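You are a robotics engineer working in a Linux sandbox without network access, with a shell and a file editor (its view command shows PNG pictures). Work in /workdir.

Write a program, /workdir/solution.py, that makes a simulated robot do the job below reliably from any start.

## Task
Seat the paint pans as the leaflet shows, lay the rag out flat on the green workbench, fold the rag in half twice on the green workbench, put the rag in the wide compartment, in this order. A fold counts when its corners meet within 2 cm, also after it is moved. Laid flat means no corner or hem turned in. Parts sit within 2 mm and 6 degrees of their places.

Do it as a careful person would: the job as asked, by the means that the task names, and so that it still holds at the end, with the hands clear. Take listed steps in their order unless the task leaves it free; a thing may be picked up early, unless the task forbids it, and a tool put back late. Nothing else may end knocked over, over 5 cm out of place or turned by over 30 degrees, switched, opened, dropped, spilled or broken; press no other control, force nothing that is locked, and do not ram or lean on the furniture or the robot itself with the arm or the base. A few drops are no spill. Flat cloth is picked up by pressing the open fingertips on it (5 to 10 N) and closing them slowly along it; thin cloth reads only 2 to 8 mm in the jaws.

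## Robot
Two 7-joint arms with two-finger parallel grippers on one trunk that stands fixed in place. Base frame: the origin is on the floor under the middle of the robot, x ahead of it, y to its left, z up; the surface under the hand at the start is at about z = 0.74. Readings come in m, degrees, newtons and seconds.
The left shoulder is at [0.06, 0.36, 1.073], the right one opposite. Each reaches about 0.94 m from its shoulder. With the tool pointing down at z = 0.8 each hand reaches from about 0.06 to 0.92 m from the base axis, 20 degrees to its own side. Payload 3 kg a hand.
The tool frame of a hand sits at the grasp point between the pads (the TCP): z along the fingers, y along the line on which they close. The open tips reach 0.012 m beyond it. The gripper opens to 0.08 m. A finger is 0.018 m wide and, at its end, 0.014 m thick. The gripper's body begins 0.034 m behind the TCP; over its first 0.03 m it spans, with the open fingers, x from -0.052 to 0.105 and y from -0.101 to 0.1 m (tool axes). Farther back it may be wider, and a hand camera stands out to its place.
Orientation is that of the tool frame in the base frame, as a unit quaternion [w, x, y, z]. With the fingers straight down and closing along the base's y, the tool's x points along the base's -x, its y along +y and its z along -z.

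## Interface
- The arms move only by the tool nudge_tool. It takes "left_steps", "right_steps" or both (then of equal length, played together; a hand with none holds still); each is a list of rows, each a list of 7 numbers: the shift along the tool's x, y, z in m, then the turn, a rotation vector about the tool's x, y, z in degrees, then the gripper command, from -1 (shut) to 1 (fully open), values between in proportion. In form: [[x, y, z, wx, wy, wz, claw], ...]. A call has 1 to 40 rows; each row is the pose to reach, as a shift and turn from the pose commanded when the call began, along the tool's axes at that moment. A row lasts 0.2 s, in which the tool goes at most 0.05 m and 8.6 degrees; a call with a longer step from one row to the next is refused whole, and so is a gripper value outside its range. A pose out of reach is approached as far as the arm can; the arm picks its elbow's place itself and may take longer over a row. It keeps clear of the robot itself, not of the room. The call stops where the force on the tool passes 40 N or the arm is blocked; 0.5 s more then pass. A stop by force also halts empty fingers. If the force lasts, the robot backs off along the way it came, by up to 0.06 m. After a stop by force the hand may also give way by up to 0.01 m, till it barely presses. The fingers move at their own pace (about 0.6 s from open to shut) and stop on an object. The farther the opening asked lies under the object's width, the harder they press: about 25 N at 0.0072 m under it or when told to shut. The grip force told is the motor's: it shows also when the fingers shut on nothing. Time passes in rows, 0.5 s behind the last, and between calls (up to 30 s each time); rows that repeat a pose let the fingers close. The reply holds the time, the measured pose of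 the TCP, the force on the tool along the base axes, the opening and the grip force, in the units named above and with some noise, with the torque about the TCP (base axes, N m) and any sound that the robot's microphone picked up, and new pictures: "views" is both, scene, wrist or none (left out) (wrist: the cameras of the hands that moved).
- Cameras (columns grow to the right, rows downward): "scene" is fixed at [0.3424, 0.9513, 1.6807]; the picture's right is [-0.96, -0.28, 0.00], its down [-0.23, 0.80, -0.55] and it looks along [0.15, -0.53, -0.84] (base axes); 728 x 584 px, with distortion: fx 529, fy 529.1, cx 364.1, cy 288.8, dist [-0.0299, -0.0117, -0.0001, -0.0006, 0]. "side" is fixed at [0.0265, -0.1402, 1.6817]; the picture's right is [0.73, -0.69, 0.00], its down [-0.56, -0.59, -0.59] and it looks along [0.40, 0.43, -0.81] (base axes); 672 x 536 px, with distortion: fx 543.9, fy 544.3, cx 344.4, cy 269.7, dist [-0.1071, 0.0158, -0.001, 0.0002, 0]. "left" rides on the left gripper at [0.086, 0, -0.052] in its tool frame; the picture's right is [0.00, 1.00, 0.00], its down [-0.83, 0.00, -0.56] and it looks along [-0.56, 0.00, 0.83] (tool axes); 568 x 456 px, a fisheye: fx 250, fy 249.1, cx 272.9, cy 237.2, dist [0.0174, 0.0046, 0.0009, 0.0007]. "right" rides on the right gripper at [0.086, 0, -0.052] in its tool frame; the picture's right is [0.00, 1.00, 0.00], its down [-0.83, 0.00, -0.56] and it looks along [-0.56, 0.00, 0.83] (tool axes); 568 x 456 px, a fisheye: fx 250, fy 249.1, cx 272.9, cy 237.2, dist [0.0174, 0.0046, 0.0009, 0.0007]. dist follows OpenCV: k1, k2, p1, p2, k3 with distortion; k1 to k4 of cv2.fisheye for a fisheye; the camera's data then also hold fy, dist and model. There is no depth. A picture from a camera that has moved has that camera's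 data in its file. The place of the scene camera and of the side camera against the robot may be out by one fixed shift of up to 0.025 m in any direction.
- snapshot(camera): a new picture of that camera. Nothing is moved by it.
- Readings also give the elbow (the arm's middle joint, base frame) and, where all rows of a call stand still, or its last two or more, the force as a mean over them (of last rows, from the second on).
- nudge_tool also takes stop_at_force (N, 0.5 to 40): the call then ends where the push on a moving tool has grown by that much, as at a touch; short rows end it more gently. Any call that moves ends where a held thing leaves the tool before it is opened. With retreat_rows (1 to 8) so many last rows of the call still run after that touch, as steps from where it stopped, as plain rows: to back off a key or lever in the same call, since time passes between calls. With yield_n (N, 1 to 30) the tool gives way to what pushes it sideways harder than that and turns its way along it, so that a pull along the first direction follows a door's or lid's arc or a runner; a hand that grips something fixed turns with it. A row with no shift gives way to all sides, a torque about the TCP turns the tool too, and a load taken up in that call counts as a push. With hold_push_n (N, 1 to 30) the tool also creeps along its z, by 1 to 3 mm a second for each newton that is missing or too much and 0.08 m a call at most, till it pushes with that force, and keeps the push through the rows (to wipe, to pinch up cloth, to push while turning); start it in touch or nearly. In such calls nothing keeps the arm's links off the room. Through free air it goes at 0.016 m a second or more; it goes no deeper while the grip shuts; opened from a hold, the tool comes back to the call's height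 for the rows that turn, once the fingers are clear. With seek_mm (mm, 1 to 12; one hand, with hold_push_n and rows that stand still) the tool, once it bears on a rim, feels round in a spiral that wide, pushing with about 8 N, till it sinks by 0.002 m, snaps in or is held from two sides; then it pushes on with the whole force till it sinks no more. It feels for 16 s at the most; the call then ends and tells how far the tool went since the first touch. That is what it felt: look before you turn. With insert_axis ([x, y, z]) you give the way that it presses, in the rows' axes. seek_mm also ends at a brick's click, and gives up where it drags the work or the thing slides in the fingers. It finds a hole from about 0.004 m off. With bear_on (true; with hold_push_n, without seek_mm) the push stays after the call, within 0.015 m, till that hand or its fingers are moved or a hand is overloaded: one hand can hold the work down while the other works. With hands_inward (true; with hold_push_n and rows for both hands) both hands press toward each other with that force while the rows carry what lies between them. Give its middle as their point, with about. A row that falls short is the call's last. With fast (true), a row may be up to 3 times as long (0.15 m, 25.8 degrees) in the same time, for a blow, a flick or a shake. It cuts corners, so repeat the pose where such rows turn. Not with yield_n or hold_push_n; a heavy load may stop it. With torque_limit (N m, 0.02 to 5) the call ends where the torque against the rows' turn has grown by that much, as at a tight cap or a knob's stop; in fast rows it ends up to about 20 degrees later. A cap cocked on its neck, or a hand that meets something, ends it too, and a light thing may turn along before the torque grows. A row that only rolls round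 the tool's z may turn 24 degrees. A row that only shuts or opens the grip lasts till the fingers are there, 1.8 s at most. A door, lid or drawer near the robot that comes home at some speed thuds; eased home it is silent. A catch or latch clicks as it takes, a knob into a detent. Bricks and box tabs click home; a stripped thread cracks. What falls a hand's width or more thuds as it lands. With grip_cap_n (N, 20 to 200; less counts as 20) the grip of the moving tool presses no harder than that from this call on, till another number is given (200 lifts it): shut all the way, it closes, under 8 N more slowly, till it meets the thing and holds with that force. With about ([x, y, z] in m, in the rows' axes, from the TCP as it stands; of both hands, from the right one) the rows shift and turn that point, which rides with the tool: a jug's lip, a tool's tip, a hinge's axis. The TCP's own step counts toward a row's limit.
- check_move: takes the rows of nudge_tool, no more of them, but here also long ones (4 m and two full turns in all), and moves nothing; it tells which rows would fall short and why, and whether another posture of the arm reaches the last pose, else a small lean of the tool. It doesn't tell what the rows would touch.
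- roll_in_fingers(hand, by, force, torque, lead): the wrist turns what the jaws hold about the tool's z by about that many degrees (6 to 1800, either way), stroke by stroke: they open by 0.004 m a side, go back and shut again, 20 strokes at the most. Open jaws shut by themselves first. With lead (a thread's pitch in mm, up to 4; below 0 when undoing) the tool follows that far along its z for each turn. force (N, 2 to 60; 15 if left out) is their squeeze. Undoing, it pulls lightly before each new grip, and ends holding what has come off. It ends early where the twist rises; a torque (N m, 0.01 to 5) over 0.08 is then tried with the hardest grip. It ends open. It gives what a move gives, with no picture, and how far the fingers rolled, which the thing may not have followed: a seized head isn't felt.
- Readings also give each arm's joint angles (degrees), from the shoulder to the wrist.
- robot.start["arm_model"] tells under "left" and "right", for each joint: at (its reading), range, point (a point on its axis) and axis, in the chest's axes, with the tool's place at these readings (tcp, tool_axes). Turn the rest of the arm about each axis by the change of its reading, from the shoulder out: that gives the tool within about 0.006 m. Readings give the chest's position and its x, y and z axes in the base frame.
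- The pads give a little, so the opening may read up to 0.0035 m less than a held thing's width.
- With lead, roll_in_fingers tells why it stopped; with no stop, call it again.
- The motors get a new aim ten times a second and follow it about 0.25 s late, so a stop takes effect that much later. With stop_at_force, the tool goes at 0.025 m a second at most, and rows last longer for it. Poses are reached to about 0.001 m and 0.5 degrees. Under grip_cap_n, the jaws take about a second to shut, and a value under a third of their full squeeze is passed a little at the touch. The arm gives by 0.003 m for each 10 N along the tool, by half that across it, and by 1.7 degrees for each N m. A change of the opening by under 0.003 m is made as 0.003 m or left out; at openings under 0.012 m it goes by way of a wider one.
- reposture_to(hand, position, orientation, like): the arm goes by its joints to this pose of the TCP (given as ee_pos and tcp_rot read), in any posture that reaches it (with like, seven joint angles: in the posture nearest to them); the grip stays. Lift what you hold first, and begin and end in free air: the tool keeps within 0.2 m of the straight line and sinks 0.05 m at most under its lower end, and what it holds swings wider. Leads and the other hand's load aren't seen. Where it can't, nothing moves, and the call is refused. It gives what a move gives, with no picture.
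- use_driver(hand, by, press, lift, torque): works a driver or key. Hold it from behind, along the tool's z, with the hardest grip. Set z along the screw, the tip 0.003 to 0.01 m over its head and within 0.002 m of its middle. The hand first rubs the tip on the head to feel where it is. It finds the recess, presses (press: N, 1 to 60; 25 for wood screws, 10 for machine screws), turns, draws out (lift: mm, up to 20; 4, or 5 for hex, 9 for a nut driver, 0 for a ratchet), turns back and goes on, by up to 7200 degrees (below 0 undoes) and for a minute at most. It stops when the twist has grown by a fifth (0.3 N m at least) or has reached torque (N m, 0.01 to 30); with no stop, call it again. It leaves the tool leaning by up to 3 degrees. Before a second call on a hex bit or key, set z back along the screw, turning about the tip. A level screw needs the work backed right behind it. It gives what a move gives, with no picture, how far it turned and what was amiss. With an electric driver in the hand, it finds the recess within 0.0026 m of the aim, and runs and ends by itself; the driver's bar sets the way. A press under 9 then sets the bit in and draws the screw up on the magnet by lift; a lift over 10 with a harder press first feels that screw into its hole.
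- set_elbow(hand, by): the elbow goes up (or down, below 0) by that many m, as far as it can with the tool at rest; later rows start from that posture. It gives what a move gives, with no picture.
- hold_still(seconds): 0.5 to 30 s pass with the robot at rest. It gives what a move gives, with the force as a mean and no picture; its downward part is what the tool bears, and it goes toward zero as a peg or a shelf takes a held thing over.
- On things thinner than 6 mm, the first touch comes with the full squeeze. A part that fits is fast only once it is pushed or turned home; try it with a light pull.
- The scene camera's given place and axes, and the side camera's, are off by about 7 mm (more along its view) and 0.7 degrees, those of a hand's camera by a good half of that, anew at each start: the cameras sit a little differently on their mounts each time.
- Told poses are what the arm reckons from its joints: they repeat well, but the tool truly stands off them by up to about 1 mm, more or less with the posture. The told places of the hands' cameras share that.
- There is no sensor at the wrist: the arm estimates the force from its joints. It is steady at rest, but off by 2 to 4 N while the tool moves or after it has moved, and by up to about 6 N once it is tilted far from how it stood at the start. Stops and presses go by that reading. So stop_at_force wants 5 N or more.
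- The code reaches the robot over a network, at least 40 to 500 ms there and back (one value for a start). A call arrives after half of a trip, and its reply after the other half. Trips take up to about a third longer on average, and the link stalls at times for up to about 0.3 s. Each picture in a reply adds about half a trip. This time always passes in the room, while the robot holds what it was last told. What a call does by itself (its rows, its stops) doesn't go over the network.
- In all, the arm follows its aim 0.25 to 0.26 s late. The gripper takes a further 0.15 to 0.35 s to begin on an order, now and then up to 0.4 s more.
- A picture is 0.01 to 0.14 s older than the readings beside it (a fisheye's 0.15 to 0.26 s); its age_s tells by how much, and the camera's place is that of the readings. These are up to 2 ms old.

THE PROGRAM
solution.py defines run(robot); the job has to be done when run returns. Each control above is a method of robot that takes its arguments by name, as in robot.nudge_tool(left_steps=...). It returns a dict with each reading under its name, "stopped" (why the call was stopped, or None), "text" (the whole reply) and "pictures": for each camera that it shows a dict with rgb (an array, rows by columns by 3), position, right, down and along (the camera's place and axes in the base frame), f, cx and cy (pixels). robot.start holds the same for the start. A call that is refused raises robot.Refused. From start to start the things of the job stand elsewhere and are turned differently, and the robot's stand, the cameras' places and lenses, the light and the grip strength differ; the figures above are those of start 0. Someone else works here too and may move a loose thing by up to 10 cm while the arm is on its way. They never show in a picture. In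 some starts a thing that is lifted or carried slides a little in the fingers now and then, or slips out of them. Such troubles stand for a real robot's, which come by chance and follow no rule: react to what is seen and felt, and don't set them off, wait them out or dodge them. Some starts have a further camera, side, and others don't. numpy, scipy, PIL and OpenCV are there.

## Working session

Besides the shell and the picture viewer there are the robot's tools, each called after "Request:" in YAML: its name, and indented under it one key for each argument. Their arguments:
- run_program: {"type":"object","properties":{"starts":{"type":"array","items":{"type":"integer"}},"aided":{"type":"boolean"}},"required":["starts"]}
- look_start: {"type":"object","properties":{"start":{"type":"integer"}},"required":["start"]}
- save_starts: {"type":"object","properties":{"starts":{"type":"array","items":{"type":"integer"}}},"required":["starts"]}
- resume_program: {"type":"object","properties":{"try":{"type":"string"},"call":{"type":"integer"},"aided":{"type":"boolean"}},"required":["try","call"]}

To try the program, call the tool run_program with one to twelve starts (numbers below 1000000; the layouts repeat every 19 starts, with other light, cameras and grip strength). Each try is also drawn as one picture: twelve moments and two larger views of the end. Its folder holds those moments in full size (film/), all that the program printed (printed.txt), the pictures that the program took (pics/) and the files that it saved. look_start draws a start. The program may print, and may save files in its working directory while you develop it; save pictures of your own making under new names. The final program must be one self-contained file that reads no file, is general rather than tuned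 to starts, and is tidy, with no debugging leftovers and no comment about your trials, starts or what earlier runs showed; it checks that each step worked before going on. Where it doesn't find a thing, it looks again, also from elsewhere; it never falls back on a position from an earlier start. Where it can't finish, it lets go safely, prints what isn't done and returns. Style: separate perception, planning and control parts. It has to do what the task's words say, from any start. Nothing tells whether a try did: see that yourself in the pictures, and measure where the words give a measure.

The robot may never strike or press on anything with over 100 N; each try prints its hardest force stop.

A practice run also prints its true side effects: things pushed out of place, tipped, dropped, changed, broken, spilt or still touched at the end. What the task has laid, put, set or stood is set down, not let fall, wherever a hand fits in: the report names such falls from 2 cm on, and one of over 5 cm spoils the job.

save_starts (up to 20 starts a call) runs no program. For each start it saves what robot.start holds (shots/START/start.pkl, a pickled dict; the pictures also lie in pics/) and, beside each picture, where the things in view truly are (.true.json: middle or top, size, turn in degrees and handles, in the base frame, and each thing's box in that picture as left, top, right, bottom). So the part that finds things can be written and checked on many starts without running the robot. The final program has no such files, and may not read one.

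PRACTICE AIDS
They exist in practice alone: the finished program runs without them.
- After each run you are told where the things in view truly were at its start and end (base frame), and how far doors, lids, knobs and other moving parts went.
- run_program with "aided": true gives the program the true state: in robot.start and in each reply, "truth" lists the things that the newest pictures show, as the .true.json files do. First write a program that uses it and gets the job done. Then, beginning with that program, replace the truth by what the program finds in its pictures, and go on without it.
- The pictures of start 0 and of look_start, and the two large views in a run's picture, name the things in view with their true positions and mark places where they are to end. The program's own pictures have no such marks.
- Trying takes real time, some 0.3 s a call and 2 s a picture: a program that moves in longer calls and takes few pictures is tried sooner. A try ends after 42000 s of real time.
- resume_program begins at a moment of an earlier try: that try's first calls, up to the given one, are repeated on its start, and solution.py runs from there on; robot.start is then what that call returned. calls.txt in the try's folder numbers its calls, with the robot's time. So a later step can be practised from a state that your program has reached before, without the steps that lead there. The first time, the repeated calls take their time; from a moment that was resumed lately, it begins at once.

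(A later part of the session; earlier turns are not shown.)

Request:
run_program:
  starts: [19,21,22,23,25,26,27,29,30,32]
  aided: true

```text
start 19: the program ran to its end; ended at 473 s after 173 calls; force stops 0; side effects: none; picture: runs/036_start19/film.png
truly, at the start (base frame, m): yellow paint pan middle [0.408, 0.63, 0.756], turned 1.0 degrees; orange paint pan middle [0.345, 0.548, 0.756], turned 3.0 degrees; red paint pan middle [0.401, 0.475, 0.756], turned 6.0 degrees; pink paint pan middle [0.329, 0.401, 0.756], turned 2.0 degrees; purple paint pan middle [0.328, 0.757, 0.756], turned 31.0 degrees; blue paint pan middle [0.397, 0.383, 0.756], turned 150.0 degrees; teal paint pan middle [0.408, 0.548, 0.756], turned -3.0 degrees; green paint pan middle [0.321, 0.486, 0.756], turned 91.0 degrees; brown paint pan middle [0.306, 0.652, 0.751], turned -180.0 degrees; black paint pan middle [0.417, 0.722, 0.756], turned -11.0 degrees; rag middle [0.475, 0.019, 0.766], its own corners [[0.517, 0.038, 0.741], [0.443, 0.127, 0.742], [0.529, 0.08, 0.78], [0.473, -0.075, 0.741]], 19% lying open; green workbench top [0.707, 0.518, 0.74], turned 90.0 degrees; wide compartment top [0.577, 0.641, 0.755], turned 90.0 degrees; paint board middle [0.515, 0.548, 0.75], turned -90.0 degrees; sketch box middle [0.577, 0.548, 0.761], turned -90.0 degrees
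truly, at the end (base frame, m): yellow paint pan middle [0.408, 0.63, 0.756], turned 1.0 degrees; orange paint pan middle [0.345, 0.548, 0.756], turned 3.0 degrees; red paint pan middle [0.401, 0.475, 0.756], turned 6.0 degrees; pink paint pan middle [0.329, 0.401, 0.756], turned 2.0 degrees; purple paint pan middle [0.328, 0.757, 0.756], turned 31.0 degrees; blue paint pan middle [0.397, 0.383, 0.756], turned 150.0 degrees; teal paint pan middle [0.408, 0.548, 0.756], turned -3.0 degrees; green paint pan middle [0.321, 0.486, 0.756], turned 91.0 degrees; brown paint pan middle [0.306, 0.652, 0.751], turned -180.0 degrees; black paint pan middle [0.417, 0.722, 0.756], turned -11.0 degrees; rag middle [0.553, 0.034, 0.749], its own corners [[0.488, 0.107, 0.741], [0.506, 0.083, 0.741], [0.481, 0.112, 0.742], [0.48, 0.109, 0.741]], 22% lying open; green workbench top [0.707, 0.518, 0.74], turned 90.0 degrees; wide compartment top [0.577, 0.641, 0.755], turned 90.0 degrees; blue t-shirt middle [0.765, -0.329, 0.735], its own corners (two of the hem, then the upper outer ends) [[0.77, -0.248, 0.702], [0.788, -0.324, 0.701], [0.667, -0.345, 0.701], [0.838, -0.268, 0.703]], the middle of its top edge [0.712, -0.421, 0.702], 17% lying open

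start 21: the program ran to its end; ended at 522 s after 178 calls; force stops 0; side effects: none; picture: runs/036_start21/film.png
truly, at the start (base frame, m): yellow paint pan middle [0.408, 0.63, 0.756], turned 1.0 degrees; orange paint pan middle [0.317, 0.537, 0.755], turned -81.0 degrees; red paint pan middle [0.415, 0.492, 0.756], turned 101.0 degrees; pink paint pan middle [0.312, 0.392, 0.754], turned -71.0 degrees; purple paint pan middle [0.308, 0.742, 0.753], turned -102.0 degrees; blue paint pan middle [0.408, 0.384, 0.756], turned 3.0 degrees; teal paint pan middle [0.408, 0.548, 0.756], turned -3.0 degrees; green paint pan middle [0.323, 0.456, 0.756], turned 42.0 degrees; brown paint pan middle [0.321, 0.612, 0.756], turned -33.0 degrees; black paint pan middle [0.408, 0.712, 0.756], turned -2.0 degrees; rag middle [0.469, 0.021, 0.766], its own corners [[0.504, 0.051, 0.754], [0.444, 0.113, 0.758], [0.506, 0.076, 0.799], [0.457, -0.073, 0.741]], 20% lying open; green workbench top [0.707, 0.518, 0.74], turned 90.0 degrees; wide compartment top [0.577, 0.641, 0.755], turned 90.0 degrees
truly, at the end (base frame, m): yellow paint pan middle [0.408, 0.63, 0.756], turned 1.0 degrees; orange paint pan middle [0.317, 0.537, 0.755], turned -81.0 degrees; red paint pan middle [0.415, 0.492, 0.756], turned 101.0 degrees; pink paint pan middle [0.312, 0.392, 0.754], turned -71.0 degrees; purple paint pan middle [0.308, 0.742, 0.753], turned -102.0 degrees; blue paint pan middle [0.408, 0.384, 0.756], turned 3.0 degrees; teal paint pan middle [0.408, 0.548, 0.756], turned -3.0 degrees; green paint pan middle [0.323, 0.456, 0.756], turned 42.0 degrees; brown paint pan middle [0.321, 0.612, 0.756], turned -33.0 degrees; black paint pan middle [0.408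, 0.712, 0.756], turned -2.0 degrees; rag middle [0.535, 0.032, 0.752], its own corners [[0.452, 0.099, 0.744], [0.501, 0.082, 0.75], [0.527, 0.078, 0.75], [0.469, 0.118, 0.741]], 22% lying open; green workbench top [0.707, 0.518, 0.74], turned 90.0 degrees; wide compartment top [0.577, 0.641, 0.755], turned 90.0 degrees; blue t-shirt middle [0.765, -0.329, 0.735], its own corners (two of the hem, then the upper outer ends) [[0.77, -0.248, 0.702], [0.788, -0.324, 0.701], [0.667, -0.345, 0.701], [0.838, -0.268, 0.703]], the middle of its top edge [0.712, -0.421, 0.702], 17% lying open

start 22: the program ran to its end; ended at 344 s after 128 calls; force stops 0; side effects: none; picture: runs/036_start22/film.png
truly, at the start (base frame, m): yellow paint pan middle [0.358, 0.63, 0.756], turned 1.0 degrees; orange paint pan middle [0.261, 0.528, 0.754], turned 137.0 degrees; red paint pan middle [0.358, 0.466, 0.756], turned 0.0 degrees; pink paint pan middle [0.258, 0.408, 0.751], turned -179.0 degrees; purple paint pan middle [0.279, 0.675, 0.756], turned 11.0 degrees; blue paint pan middle [0.319, 0.38, 0.756], turned -174.0 degrees; teal paint pan middle [0.346, 0.535, 0.756], turned 19.0 degrees; green paint pan middle [0.295, 0.466, 0.756], turned -1.0 degrees; brown paint pan middle [0.284, 0.591, 0.756], turned 123.0 degrees; black paint pan middle [0.37, 0.746, 0.756], turned -3.0 degrees; rag middle [0.409, 0.065, 0.765], its own corners [[0.459, 0.087, 0.744], [0.407, 0.179, 0.741], [0.473, 0.113, 0.772], [0.418, -0.047, 0.741]], 20% lying open; green workbench top [0.657, 0.518, 0.74], turned 90.0 degrees; wide compartment top [0.527, 0.641, 0.755], turned 90.0 degrees
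truly, at the end (base frame, m): yellow paint pan middle [0.358, 0.63, 0.756], turned 1.0 degrees; orange paint pan middle [0.261, 0.528, 0.754], turned 137.0 degrees; red paint pan middle [0.358, 0.466, 0.756], turned 0.0 degrees; pink paint pan middle [0.258, 0.408, 0.751], turned -179.0 degrees; purple paint pan middle [0.279, 0.675, 0.756], turned 11.0 degrees; blue paint pan middle [0.319, 0.38, 0.756], turned -174.0 degrees; teal paint pan middle [0.346, 0.535, 0.756], turned 19.0 degrees; green paint pan middle [0.295, 0.466, 0.756], turned -1.0 degrees; brown paint pan middle [0.284, 0.591, 0.756], turned 123.0 degrees; black paint pan middle [0.37, 0.746, 0.756], turned -3.0 degrees; rag middle [0.572, 0.029, 0.753], its own corners [[0.498, 0.095, 0.741], [0.516, 0.098, 0.741], [0.546, 0.1, 0.741], [0.513, 0.107, 0.747]], 21% lying open; green workbench top [0.657, 0.518, 0.74], turned 90.0 degrees; wide compartment top [0.527, 0.641, 0.755], turned 90.0 degrees; blue t-shirt middle [0.715, -0.329, 0.735], its own corners (two of the hem, then the upper outer ends) [[0.72, -0.248, 0.702], [0.738, -0.324, 0.701], [0.617, -0.345, 0.701], [0.788, -0.268, 0.703]], the middle of its top edge [0.662, -0.421, 0.702], 17% lying open

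start 23: the program ran to its end; ended at 338 s after 117 calls; force stops 0; side effects: none; picture: runs/036_start23/film.png
truly, at the start (base frame, m): yellow paint pan middle [0.408, 0.63, 0.756], turned 1.0 degrees; orange paint pan middle [0.306, 0.555, 0.752], turned -150.0 degrees; red paint pan middle [0.408, 0.466, 0.756], turned 0.0 degrees; pink paint pan middle [0.345, 0.384, 0.756], turned 2.0 degrees; purple paint pan middle [0.343, 0.74, 0.756], turned 60.0 degrees; blue paint pan middle [0.408, 0.384, 0.756], turned 3.0 degrees; teal paint pan middle [0.408, 0.548, 0.756], turned -3.0 degrees; green paint pan middle [0.323, 0.48, 0.756], turned 124.0 degrees; brown paint pan middle [0.324, 0.663, 0.756], turned -89.0 degrees; black paint pan middle [0.408, 0.712, 0.756], turned -2.0 degrees; rag middle [0.551, 0.077, 0.766], its own corners [[0.604, 0.088, 0.749], [0.542, 0.174, 0.745], [0.616, 0.124, 0.774], [0.56, -0.044, 0.742]], 19% lying open; green workbench top [0.707, 0.518, 0.74], turned 90.0 degrees; wide compartment top [0.577, 0.642, 0.755], turned 90.0 degrees; paint board middle [0.515, 0.548, 0.75], turned -90.0 degrees; sketch box middle [0.577, 0.548, 0.761], turned -90.0 degrees
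truly, at the end (base frame, m): yellow paint pan middle [0.408, 0.63, 0.756], turned 1.0 degrees; orange paint pan middle [0.306, 0.555, 0.752], turned -150.0 degrees; red paint pan middle [0.408, 0.466, 0.756], turned 0.0 degrees; pink paint pan middle [0.345, 0.384, 0.756], turned 2.0 degrees; purple paint pan middle [0.343, 0.74, 0.756], turned 60.0 degrees; blue paint pan middle [0.408, 0.384, 0.756], turned 3.0 degrees; teal paint pan middle [0.408, 0.548, 0.756], turned -3.0 degrees; green paint pan middle [0.323, 0.48, 0.756], turned 124.0 degrees; brown paint pan middle [0.324, 0.663, 0.756], turned -89.0 degrees; black paint pan middle [0.408, 0.712, 0.756], turned -2.0 degrees; rag middle [0.54, 0.032, 0.755], its own corners [[0.544, 0.09, 0.743], [0.498, 0.074, 0.741], [0.458, 0.079, 0.741], [0.489, 0.067, 0.741]], 20% lying open; green workbench top [0.707, 0.518, 0.74], turned 90.0 degrees; wide compartment top [0.577, 0.642, 0.755], turned 90.0 degrees; blue t-shirt middle [0.765, -0.329, 0.735], its own corners (two of the hem, then the upper outer ends) [[0.77, -0.248, 0.702], [0.788, -0.324, 0.701], [0.667, -0.345, 0.701], [0.838, -0.268, 0.703]], the middle of its top edge [0.713, -0.42, 0.702], 17% lying open

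start 25: the program ran to its end; ended at 356 s after 129 calls; force stops 0; side effects: none; picture: runs/036_start25/film.png
truly, at the start (base frame, m): yellow paint pan middle [0.408, 0.652, 0.756], turned -118.0 degrees; orange paint pan middle [0.345, 0.572, 0.756], turned -91.0 degrees; red paint pan middle [0.408, 0.466, 0.756], turned 0.0 degrees; pink paint pan middle [0.345, 0.384, 0.756], turned 2.0 degrees; purple paint pan middle [0.333, 0.75, 0.756], turned 93.0 degrees; blue paint pan middle [0.408, 0.384, 0.756], turned 3.0 degrees; teal paint pan middle [0.408, 0.548, 0.756], turned -3.0 degrees; green paint pan middle [0.307, 0.502, 0.753], turned -48.0 degrees; brown paint pan middle [0.342, 0.646, 0.756], turned 174.0 degrees; black paint pan middle [0.408, 0.712, 0.756], turned -2.0 degrees; rag middle [0.539, 0.048, 0.765], its own corners [[0.583, 0.067, 0.741], [0.523, 0.141, 0.741], [0.597, 0.085, 0.788], [0.565, -0.075, 0.742]], 20% lying open; green workbench top [0.707, 0.518, 0.74], turned 90.0 degrees; wide compartment top [0.577, 0.641, 0.755], turned 90.0 degrees; paint board middle [0.515, 0.548, 0.75], turned -90.0 degrees; sketch box middle [0.577, 0.548, 0.761], turned -90.0 degrees
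truly, at the end (base frame, m): yellow paint pan middle [0.408, 0.652, 0.756], turned -118.0 degrees; orange paint pan middle [0.345, 0.572, 0.756], turned -91.0 degrees; red paint pan middle [0.408, 0.466, 0.756], turned 0.0 degrees; pink paint pan middle [0.345, 0.384, 0.756], turned 2.0 degrees; purple paint pan middle [0.333, 0.75, 0.756], turned 93.0 degrees; blue paint pan middle [0.408, 0.384, 0.756], turned 3.0 degrees; teal paint pan middle [0.408, 0.548, 0.756], turned -3.0 degrees; green paint pan middle [0.307, 0.502, 0.753], turned -48.0 degrees; brown paint pan middle [0.342, 0.646, 0.756], turned 174.0 degrees; black paint pan middle [0.408, 0.712, 0.756], turned -2.0 degrees; rag middle [0.565, 0.027, 0.754], its own corners [[0.514, 0.102, 0.741], [0.492, 0.092, 0.744], [0.59, 0.083, 0.741], [0.559, 0.085, 0.741]], 19% lying open; green workbench top [0.707, 0.518, 0.74], turned 90.0 degrees; wide compartment top [0.577, 0.641, 0.755], turned 90.0 degrees; blue t-shirt middle [0.765, -0.329, 0.735], its own corners (two of the hem, then the upper outer ends) [[0.77, -0.248, 0.702], [0.788, -0.324, 0.701], [0.667, -0.345, 0.701], [0.838, -0.268, 0.703]], the middle of its top edge [0.712, -0.421, 0.702], 17% lying open

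start 26: the program ran to its end; ended at 293 s after 120 calls; force stops 1, the hardest at 43 N; side effects: none; picture: runs/036_start26/film.png
truly, at the start (base frame, m): yellow paint pan middle [0.404, 0.643, 0.756], turned 103.0 degrees; orange paint pan middle [0.351, 0.557, 0.756], turned -175.0 degrees; red paint pan middle [0.408, 0.466, 0.756], turned 0.0 degrees; pink paint pan middle [0.345, 0.384, 0.756], turned 2.0 degrees; purple paint pan middle [0.323, 0.745, 0.756], turned 81.0 degrees; blue paint pan middle [0.408, 0.384, 0.756], turned 3.0 degrees; teal paint pan middle [0.408, 0.548, 0.756], turned -3.0 degrees; green paint pan middle [0.345, 0.466, 0.756], turned -1.0 degrees; brown paint pan middle [0.314, 0.685, 0.754], turned -35.0 degrees; black paint pan middle [0.336, 0.614, 0.756], turned -92.0 degrees; rag middle [0.537, 0.063, 0.766], its own corners [[0.587, 0.079, 0.743], [0.516, 0.135, 0.741], [0.585, 0.131, 0.791], [0.545, -0.049, 0.741]], 20% lying open; green workbench top [0.707, 0.518, 0.74], turned 90.0 degrees; wide compartment top [0.577, 0.641, 0.755], turned 90.0 degrees; paint board middle [0.515, 0.548, 0.75], turned -90.0 degrees; sketch box middle [0.577, 0.548, 0.761], turned -90.0 degrees
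truly, at the end (base frame, m): yellow paint pan middle [0.404, 0.643, 0.756], turned 103.0 degrees; orange paint pan middle [0.351, 0.557, 0.756], turned -175.0 degrees; red paint pan middle [0.408, 0.466, 0.756], turned 0.0 degrees; pink paint pan middle [0.345, 0.384, 0.756], turned 2.0 degrees; purple paint pan middle [0.323, 0.745, 0.756], turned 81.0 degrees; blue paint pan middle [0.408, 0.384, 0.756], turned 3.0 degrees; teal paint pan middle [0.408, 0.548, 0.756], turned -3.0 degrees; green paint pan middle [0.345, 0.466, 0.756], turned -1.0 degrees; brown paint pan middle [0.314, 0.685, 0.754], turned -35.0 degrees; black paint pan middle [0.336, 0.614, 0.756], turned -92.0 degrees; rag middle [0.515, 0.021, 0.749], its own corners [[0.435, -0.149, 0.741], [0.595, 0.03, 0.745], [0.491, 0.198, 0.745], [0.651, 0.016, 0.746]], 43% lying open; green workbench top [0.707, 0.518, 0.74], turned 90.0 degrees; wide compartment top [0.577, 0.641, 0.755], turned 90.0 degrees; blue t-shirt middle [0.765, -0.329, 0.735], its own corners (two of the hem, then the upper outer ends) [[0.77, -0.248, 0.702], [0.788, -0.324, 0.701], [0.667, -0.345, 0.701], [0.838, -0.268, 0.703]], the middle of its top edge [0.712, -0.421, 0.702], 17% lying open; sketch box middle [0.577, 0.548, 0.761], turned -90.0 degrees; paint board middle [0.515, 0.548, 0.75], turned -90.0 degrees

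start 27: the program ran to its end; ended at 563 s after 190 calls; force stops 0; side effects: none; picture: runs/036_start27/film.png
truly, at the start (base frame, m): yellow paint pan middle [0.36, 0.608, 0.756], turned 86.0 degrees; orange paint pan middle [0.295, 0.498, 0.756], turned 3.0 degrees; red paint pan middle [0.358, 0.416, 0.756], turned 0.0 degrees; pink paint pan middle [0.295, 0.334, 0.756], turned 2.0 degrees; purple paint pan middle [0.261, 0.642, 0.754], turned 108.0 degrees; blue paint pan middle [0.358, 0.334, 0.756], turned 3.0 degrees; teal paint pan middle [0.362, 0.481, 0.756], turned 106.0 degrees; green paint pan middle [0.273, 0.419, 0.756], turned 75.0 degrees; brown paint pan middle [0.272, 0.567, 0.756], turned -100.0 degrees; black paint pan middle [0.294, 0.709, 0.756], turned -126.0 degrees; rag middle [0.52, -0.003, 0.766], its own corners [[0.584, 0.018, 0.749], [0.508, 0.092, 0.75], [0.579, 0.038, 0.804], [0.539, -0.109, 0.741]], 20% lying open; green workbench top [0.657, 0.468, 0.74], turned 90.0 degrees; wide compartment top [0.527, 0.591, 0.755], turned 90.0 degrees; paint board middle [0.465, 0.498, 0.75], turned -90.0 degrees; sketch box middle [0.527, 0.498, 0.761], turned -90.0 degrees
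truly, at the end (base frame, m): yellow paint pan middle [0.36, 0.608, 0.756], turned 86.0 degrees; orange paint pan middle [0.295, 0.498, 0.756], turned 3.0 degrees; red paint pan middle [0.358, 0.416, 0.756], turned 0.0 degrees; pink paint pan middle [0.295, 0.334, 0.756], turned 2.0 degrees; purple paint pan middle [0.261, 0.642, 0.754], turned 108.0 degrees; blue paint pan middle [0.358, 0.334, 0.756], turned 3.0 degrees; teal paint pan middle [0.362, 0.481, 0.756], turned 106.0 degrees; green paint pan middle [0.273, 0.419, 0.756], turned 75.0 degrees; brown paint pan middle [0.272, 0.567, 0.756], turned -100.0 degrees; black paint pan middle [0.294, 0.709, 0.756], turned -126.0 degrees; rag middle [0.524, -0.025, 0.742], its own corners [[0.611, 0.125, 0.742], [0.355, -0.053, 0.741], [0.354, -0.059, 0.741], [0.608, 0.122, 0.741]], 50% lying open; green workbench top [0.657, 0.468, 0.74], turned 90.0 degrees; wide compartment top [0.527, 0.591, 0.755], turned 90.0 degrees; blue t-shirt middle [0.715, -0.379, 0.735], its own corners (two of the hem, then the upper outer ends) [[0.72, -0.298, 0.702], [0.738, -0.374, 0.701], [0.617, -0.395, 0.701], [0.788, -0.318, 0.703]], the middle of its top edge [0.662, -0.471, 0.702], 17% lying open

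start 29: the program ran to its end; ended at 686 s after 230 calls; force stops 0; side effects: none; picture: runs/036_start29/film.png
truly, at the start (base frame, m): yellow paint pan middle [0.408, 0.63, 0.756], turned 1.0 degrees; orange paint pan middle [0.308, 0.547, 0.753], turned -102.0 degrees; red paint pan middle [0.408, 0.495, 0.756], turned 73.0 degrees; pink paint pan middle [0.345, 0.384, 0.756], turned 2.0 degrees; purple paint pan middle [0.322, 0.702, 0.756], turned 107.0 degrees; blue paint pan middle [0.408, 0.384, 0.756], turned 3.0 degrees; teal paint pan middle [0.414, 0.562, 0.756], turned 133.0 degrees; green paint pan middle [0.329, 0.48, 0.756], turned 100.0 degrees; brown paint pan middle [0.326, 0.618, 0.756], turned 142.0 degrees; black paint pan middle [0.379, 0.737, 0.756], turned 177.0 degrees; rag middle [0.507, 0.028, 0.766], its own corners [[0.549, 0.032, 0.741], [0.5, 0.139, 0.743], [0.57, 0.082, 0.806], [0.477, -0.114, 0.741]], 23% lying open; green workbench top [0.707, 0.518, 0.74], turned 90.0 degrees; wide compartment top [0.577, 0.642, 0.755], turned 90.0 degrees; paint board middle [0.515, 0.548, 0.75], turned -90.0 degrees; sketch box middle [0.577, 0.548, 0.761], turned -90.0 degrees
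truly, at the end (base frame, m): yellow paint pan middle [0.408, 0.63, 0.756], turned 1.0 degrees; orange paint pan middle [0.308, 0.547, 0.753], turned -102.0 degrees; red paint pan middle [0.408, 0.495, 0.756], turned 73.0 degrees; pink paint pan middle [0.345, 0.384, 0.756], turned 2.0 degrees; purple paint pan middle [0.322, 0.702, 0.756], turned 107.0 degrees; blue paint pan middle [0.408, 0.384, 0.756], turned 3.0 degrees; teal paint pan middle [0.414, 0.562, 0.756], turned 133.0 degrees; green paint pan middle [0.329, 0.48, 0.756], turned 100.0 degrees; brown paint pan middle [0.326, 0.618, 0.756], turned 142.0 degrees; black paint pan middle [0.379, 0.737, 0.756], turned 177.0 degrees; rag middle [0.662, -0.007, 0.75], its own corners [[0.6, 0.061, 0.741], [0.581, 0.036, 0.741], [0.588, 0.01, 0.741], [0.591, 0.041, 0.741]], 26% lying open; green workbench top [0.707, 0.518, 0.74], turned 90.0 degrees; wide compartment top [0.577, 0.642, 0.755], turned 90.0 degrees; blue t-shirt middle [0.765, -0.329, 0.735], its own corners (two of the hem, then the upper outer ends) [[0.77, -0.248, 0.702], [0.788, -0.324, 0.701], [0.667, -0.345, 0.701], [0.838, -0.268, 0.703]], the middle of its top edge [0.713, -0.42, 0.702], 17% lying open

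start 30: the program ran to its end; ended at 432 s after 153 calls; force stops 0; side effects: none; picture: runs/036_start30/film.png
truly, at the start (base frame, m): yellow paint pan middle [0.416, 0.613, 0.756], turned -150.0 degrees; orange paint pan middle [0.329, 0.762, 0.756], turned 90.0 degrees; red paint pan middle [0.408, 0.466, 0.756], turned 0.0 degrees; pink paint pan middle [0.345, 0.384, 0.756], turned 2.0 degrees; purple paint pan middle [0.345, 0.712, 0.756], turned -3.0 degrees; blue paint pan middle [0.408, 0.384, 0.756], turned 3.0 degrees; teal paint pan middle [0.4, 0.536, 0.756], turned 23.0 degrees; green paint pan middle [0.345, 0.466, 0.756], turned -1.0 degrees; brown paint pan middle [0.311, 0.554, 0.754], turned 61.0 degrees; black paint pan middle [0.356, 0.628, 0.756], turned -94.0 degrees; rag middle [0.589, 0.05, 0.765], its own corners [[0.624, 0.074, 0.741], [0.547, 0.141, 0.748], [0.611, 0.039, 0.792], [0.593, -0.097, 0.741]], 24% lying open; green workbench top [0.707, 0.518, 0.74], turned 90.0 degrees; wide compartment top [0.577, 0.642, 0.755], turned 90.0 degrees; paint board middle [0.515, 0.548, 0.75], turned -90.0 degrees; sketch box middle [0.577, 0.548, 0.761], turned -90.0 degrees
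truly, at the end (base frame, m): yellow paint pan middle [0.416, 0.613, 0.756], turned -150.0 degrees; orange paint pan middle [0.329, 0.762, 0.756], turned 90.0 degrees; red paint pan middle [0.408, 0.466, 0.756], turned 0.0 degrees; pink paint pan middle [0.345, 0.384, 0.756], turned 2.0 degrees; purple paint pan middle [0.345, 0.712, 0.756], turned -3.0 degrees; blue paint pan middle [0.408, 0.384, 0.756], turned 3.0 degrees; teal paint pan middle [0.4, 0.536, 0.756], turned 23.0 degrees; green paint pan middle [0.345, 0.466, 0.756], turned -1.0 degrees; brown paint pan middle [0.311, 0.554, 0.754], turned 61.0 degrees; black paint pan middle [0.356, 0.628, 0.756], turned -94.0 degrees; rag middle [0.58, 0.03, 0.752], its own corners [[0.521, 0.091, 0.741], [0.537, 0.072, 0.741], [0.564, 0.075, 0.741], [0.492, 0.08, 0.741]], 21% lying open; green workbench top [0.707, 0.518, 0.74], turned 90.0 degrees; wide compartment top [0.577, 0.642, 0.755], turned 90.0 degrees; blue t-shirt middle [0.765, -0.329, 0.735], its own corners (two of the hem, then the upper outer ends) [[0.77, -0.248, 0.702], [0.788, -0.324, 0.701], [0.667, -0.345, 0.701], [0.838, -0.268, 0.703]], the middle of its top edge [0.713, -0.42, 0.702], 17% lying open

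start 32: the program ran to its end; ended at 557 s after 198 calls; force stops 0; side effects: none; picture: runs/036_start32/film.png
truly, at the start (base frame, m): yellow paint pan middle [0.358, 0.68, 0.756], turned 1.0 degrees; orange paint pan middle [0.295, 0.598, 0.756], turned 3.0 degrees; red paint pan middle [0.358, 0.516, 0.756], turned 0.0 degrees; pink paint pan middle [0.295, 0.434, 0.756], turned 2.0 degrees; purple paint pan middle [0.293, 0.816, 0.756], turned 74.0 degrees; blue paint pan middle [0.358, 0.434, 0.756], turned 3.0 degrees; teal paint pan middle [0.365, 0.582, 0.756], turned 50.0 degrees; green paint pan middle [0.281, 0.516, 0.756], turned 76.0 degrees; brown paint pan middle [0.249, 0.643, 0.747], turned -179.0 degrees; black paint pan middle [0.358, 0.762, 0.756], turned -2.0 degrees; rag middle [0.483, 0.084, 0.768], its own corners [[0.53, 0.105, 0.743], [0.457, 0.174, 0.741], [0.527, 0.156, 0.792], [0.473, -0.025, 0.741]], 20% lying open; green workbench top [0.657, 0.568, 0.74], turned 90.0 degrees; wide compartment top [0.527, 0.692, 0.755], turned 90.0 degrees; blue t-shirt middle [0.715, -0.279, 0.735], its own corners (two of the hem, then the upper outer ends) [[0.72, -0.198, 0.702], [0.738, -0.274, 0.701], [0.617, -0.295, 0.701], [0.788, -0.218, 0.703]], the middle of its top edge [0.663, -0.37, 0.702], 17% lying open
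truly, at the end (base frame, m): yellow paint pan middle [0.358, 0.68, 0.756], turned 1.0 degrees; orange paint pan middle [0.295, 0.598, 0.756], turned 3.0 degrees; red paint pan middle [0.358, 0.516, 0.756], turned 0.0 degrees; pink paint pan middle [0.295, 0.434, 0.756], turned 2.0 degrees; purple paint pan middle [0.293, 0.816, 0.756], turned 74.0 degrees; blue paint pan middle [0.358, 0.434, 0.756], turned 3.0 degrees; teal paint pan middle [0.365, 0.582, 0.756], turned 50.0 degrees; green paint pan middle [0.281, 0.516, 0.756], turned 76.0 degrees; brown paint pan middle [0.249, 0.643, 0.747], turned -179.0 degrees; black paint pan middle [0.358, 0.762, 0.756], turned -2.0 degrees; rag middle [0.604, 0.085, 0.753], its own corners [[0.539, 0.17, 0.741], [0.569, 0.145, 0.754], [0.579, 0.163, 0.741], [0.589, 0.15, 0.741]], 21% lying open; green workbench top [0.657, 0.568, 0.74], turned 90.0 degrees; wide compartment top [0.527, 0.692, 0.755], turned 90.0 degrees; blue t-shirt middle [0.715, -0.279, 0.735], its own corners (two of the hem, then the upper outer ends) [[0.72, -0.198, 0.702], [0.738, -0.274, 0.701], [0.617, -0.295, 0.701], [0.788, -0.218, 0.703]], the middle of its top edge [0.663, -0.37, 0.702], 17% lying open
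```

```bash
cd /workdir; for d in runs/036_start*; do echo "## $d lays: $(grep -c plan $d/log.txt) opens: $(grep ' look ' $d/log.txt | sed -E 's/.* open ([0-9.]+) .*/\1/' | tr '\n' ' ')"; grep -E "==|NOT|LOST|variant|LAY BY|FAILED|force on the tool passed" $d/log.txt | cut -c1-150; done
```

```text
## runs/036_start19 lays: 7 opens: 0.19 0.45 0.87 0.91 0.98 0.96 0.97 0.98 0.51 0.27 0.24 0.22 
[13] variant 0 2
[134] == fold1 [(5, 1), (5, 0)] top 14
[139] == reach [ 156  157 -158 -158] w 4.1 4.1
[142] == hang worst 24 fwd [24 12  1] side [-1 -9 -6] z [44 34 39 42] top 197 w 4.1 3.7
[147] == fold2 worst 24 fwd [19 -1  0] side [  2 -11  -5] z [1 1 1 2] top 26 w 79.9 29.9
[161] == carry O2 9.5 worst 62 fwd [62 29 20] side [ -5 -17  -1] z [1 1 1 1] top 30 w 79.9 29.9
[173] == carry scoop 7.5 worst 38 fwd [25  7 -1] side [-29  -5  -3] z [1 1 1 2] top 30 w 79.6 29.9
## runs/036_start21 lays: 8 opens: 0.2 0.3 0.43 0.44 0.48 0.87 0.87 0.93 0.97 0.52 0.27 0.22 0.22 
[13] variant 0 1
[92] APPROACH FAILED [('left', '[ 432 -117  759] y-12', '[ 433 -110  890] y-4'), ('right', '[ 689 -118  759] y180', '[ 689 -118  892] y180')]
[124] NOT FLAT
[139] == fold1 [(7, -22), (-7, -44)] top 17
[144] == reach [ 172  128 -163 -140] w 4.4 4.4
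[147] == hang worst 65 fwd [37 17 -7] side [-40 -32 -15] z [27 59 34 62] top 195 w 4.4 4.1
[152] == fold2 worst 51 fwd [-24   7 -28] side [-44 -31 -11] z [ 1  9 10 10] top 32 w 79.5 30.0
[166] == carry centre 9.6 worst 54 fwd [ 25  15 -18] side [-39 -27  -6] z [1 7 3 6] top 33 w 79.9 30.0
[178] == carry O2 8.5 worst 78 fwd [ 58  32 -17] side [-40 -36 -19] z [10 10  4  1] top 36 w 79.9 30.0
## runs/036_start22 lays: 3 opens: 0.2 0.57 0.91 0.98 0.52 0.52 0.27 0.23 0.21 
[13] variant 0 0
[78] == fold1 [(8, -8), (5, -3)] top 16
[83] == reach [ 161  158 -158 -149] w 9.1 4.9
[94] == reach [ 160  160 -156 -148] w 4.4 3.9
[97] == hang worst 28 fwd [19 21  9] side [ -5  -8 -18] z [42 40 24 43] top 198 w 4.4 3.9
[102] == fold2 worst 31 fwd [ 13   4 -16] side [ -4 -11 -14] z [1 1 1 8] top 28 w 80.1 29.9
[116] == carry scoop 6.5 worst 38 fwd [ 24  16 -14] side [ 2 -4 -1] z [2 1 1 7] top 33 w 80.1 29.9
[128] == carry centre 8.1 worst 48 fwd [ 33   3 -15] side [ -7  -9 -12] z [1 1 1 7] top 40 w 80.1 29.9
## runs/036_start23 lays: 3 opens: 0.19 0.46 0.82 0.97 0.51 0.26 0.21 0.2 
[13] variant 0 1
[76] == fold1 [(8, 3), (28, 17)] top 17
[81] == reach [ 158  161 -138 -155] w 4.5 4.9
[84] == hang worst 20 fwd [19 10 13] side [ -2 -13 -13] z [41 28 46 39] top 196 w 4.3 4.3
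[91] == fold2 worst 27 fwd [21 -2 15] side [  3 -11 -13] z [ 1  2  3 10] top 32 w 79.7 30.2
[105] == carry centre 9.0 worst 68 fwd [25 67 33] side [-24 -12 -14] z [1 2 2 1] top 44 w 79.9 30.2
[117] == carry O2 8.5 worst 87 fwd [40 86 31] side [ -5  11 -12] z [1 3 1 1] top 50 w 79.9 30.2
## runs/036_start25 lays: 3 opens: 0.2 0.45 0.67 0.98 0.51 0.51 0.27 0.25 0.19 
[13] variant 1 2
[77] == fold1 [(3, -8), (5, -5)] top 15
[82] == reach [ 161  156 -159 -150] w 7.2 3.9
[93] == reach [ 159  155 -158 -144] w 4.5 4.5
[96] == hang worst 43 fwd [37 31  8] side [ 1 -9 -8] z [42 39 41 63] top 197 w 4.5 4.2
[103] == fold2 worst 21 fwd [ -5 -14 -16] side [ -5 -11  -3] z [ 1  4  7 16] top 26 w 80.1 30.3
[117] == carry O2 4.8 worst 103 fwd [96 70  5] side [-31 -31  -4] z [ 1  1  1 21] top 29 w 80.1 30.3
[129] == carry scoop 10.2 worst 98 fwd [98 67 22] side [-9 -7 10] z [1 1 1 4] top 38 w 79.8 30.3
## runs/036_start26 lays: 8 opens: 0.2 0.36 0.36 0.36 0.39 0.39 0.4 0.41 0.43 
[13] variant 0 0
[34] APPROACH FAILED [('left', '[578  22 759] y-34', '[572  25 847] y-33'), ('right', '[756 -81 759] y142', '[757 -82 829] y143')]
[41] APPROACH FAILED [('left', '[578  22 759] y-34', '[573  26 845] y-33'), ('right', '[749 -79 759] y149', '[749 -79 830] y149')]
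[63] APPROACH FAILED [('left', '[598   0 759] y-14', '[585   7 850] y-19'), ('right', '[744 -83 759] y160', '[744 -83 828] y160')]
[109] NOT FLAT
[116]    stopped: in row 1 (left hand): the force on the tool passed its limit at 43 N (the readings
[117] LOST in fold 1
## runs/036_start27 lays: 8 opens: 0.2 0.49 0.49 0.74 0.98 0.94 0.95 0.99 1.0 0.52 0.51 0.51 0.5 0.5 
[13] variant 1 1
[34] APPROACH FAILED [('left', '[420 106 759] y-16', '[413 109 840] y-18'), ('right', '[575  25 759] y161', '[574  26 829] y161')]
[131] NOT FLAT
[146] == fold1 [(4, -2), (4, -2)] top 15
[151] == reach [ 161  158 -158 -155] w 4.3 6.2
[162] == reach [ 159  157 -157 -151] w 4.5 6.4
[173] == reach [ 159  156 -157 -154] w 4.1 6.3
[184] == reach [ 160  156 -157 -153] w 4.3 6.9
## runs/036_start29 lays: 8 opens: 0.23 0.45 0.72 0.99 0.95 0.96 0.99 0.93 0.99 0.54 0.53 0.53 0.53 0.3 0.27 0.26 
[13] variant 1 1
[141] NOT FLAT
[156] == fold1 [(39, -23), (2, -17)] top 16
[161] == reach [ 151  133 -176 -158] w 3.2 3.2
[172] == reach [ 151  130 -174 -153] w 4.2 7.0
[183] == reach [ 151  130 -175 -153] w 3.8 4.2
[194] == reach [ 155  137 -169 -150] w 4.5 4.2
[197] == hang worst 87 fwd [26  8 -1] side [ 28  23 -54] z [43 56 31 53] top 199 w 4.5 3.8
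[204] == fold2 worst 88 fwd [  0  11 -18] side [ 31  25 -55] z [ 1  9  2 15] top 36 w 79.7 29.8
[218] == carry centre 8.6 worst 102 fwd [86 71 19] side [ 41   3 -36] z [1 1 1 5] top 30 w 79.7 29.8
[230] == carry O2 10.6 worst 52 fwd [19 10  7] side [ 25   5 -26] z [1 1 1 1] top 32 w 80.0 29.8
## runs/036_start30 lays: 4 opens: 0.24 0.43 0.93 0.97 1.0 0.52 0.51 0.52 0.27 0.22 0.21 
[13] variant 1 0
[92] == fold1 [(4, -1), (3, 0)] top 15
[97] == reach [ 157  156 -158 -157] w 11.8 4.0
[108] == reach [ 158  156 -158 -153] w 11.7 4.6
[119] == reach [ 158  156 -160 -152] w 4.0 6.1
[122] == hang worst 24 fwd [24 18 19] side [-2 -2  5] z [42 43 42 44] top 195 w 4.0 4.6
[127] == fold2 worst 21 fwd [15  9  6] side [-9 -5  8] z [11 15 15 22] top 22 w 79.6 29.5
[141] == carry scoop 8.9 worst 28 fwd [28 19  3] side [ 4 -1  6] z [2 1 1 1] top 42 w 80.0 29.5
[153] == carry centre 12.6 worst 72 fwd [72 45 29] side [-5 -8 11] z [1 1 1 1] top 41 w 80.0 29.5
## runs/036_start32 lays: 8 opens: 0.2 0.46 0.88 0.92 0.99 1.0 0.96 1.0 0.97 0.51 0.27 0.2 0.21 
[13] variant 1 0
[144] NOT FLAT
[159] == fold1 [(20, 12), (-7, 13)] top 15
[164] == reach [ 144  157 -143 -155] w 4.8 4.6
[167] == hang worst 40 fwd [38 39  8] side [ -8   4 -13] z [52 41 57 44] top 197 w 4.6 4.2
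[172] == fold2 worst 35 fwd [33 11 16] side [-11   3 -17] z [2 1 6 9] top 24 w 79.8 30.2
[186] == carry scoop 8.0 worst 56 fwd [56 39 28] side [-7 12 -6] z [ 2  1 15  1] top 43 w 80.0 30.2
[198] == carry centre 8.0 worst 54 fwd [50 40 30] side [-20  -7 -25] z [ 1  1 14  1] top 38 w 79.6 30.2
```

```bash
cd /workdir; ls; wc -l src/*.py dev/*.py
```

```text
build.sh
corners.py
crop.py
dev
lefts.py
looks.py
montage.py
pics
runs
shots
show.py
solution.py
src
start0
v
    51 src/a_head.py
   125 src/b_geometry.py
    86 src/c_view.py
   231 src/d_paint.py
   184 src/e_rag.py
   166 src/g_plan_paint.py
   198 src/h_plan_rag.py
    54 src/i_plan_fold.py
   118 src/k_arms.py
   288 src/m_pans.py
   246 src/n_rag.py
    20 dev/b1.py
   180 dev/base0.py
    15 dev/cal_test.py
    78 dev/cam0.py
    31 dev/dbg.py
    16 dev/e1.py
    12 dev/e2.py
    25 dev/e3.py
    25 dev/ears.py
    12 dev/flat_data.py
    31 dev/hooks_pan.py
    41 dev/hooks_rag.py
    23 dev/lib.py
     6 dev/p1.py
    17 dev/p2.py
    17 dev/plan_test.py
     5 dev/r1.py
    21 dev/r2.py
    23 dev/ragdraw.py
     5 dev/x1.py
    14 dev/x2.py
    33 dev/x3.py
    30 dev/x4.py
    11 dev/x_common.py
    35 dev/x_fold.py
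  2473 total
```

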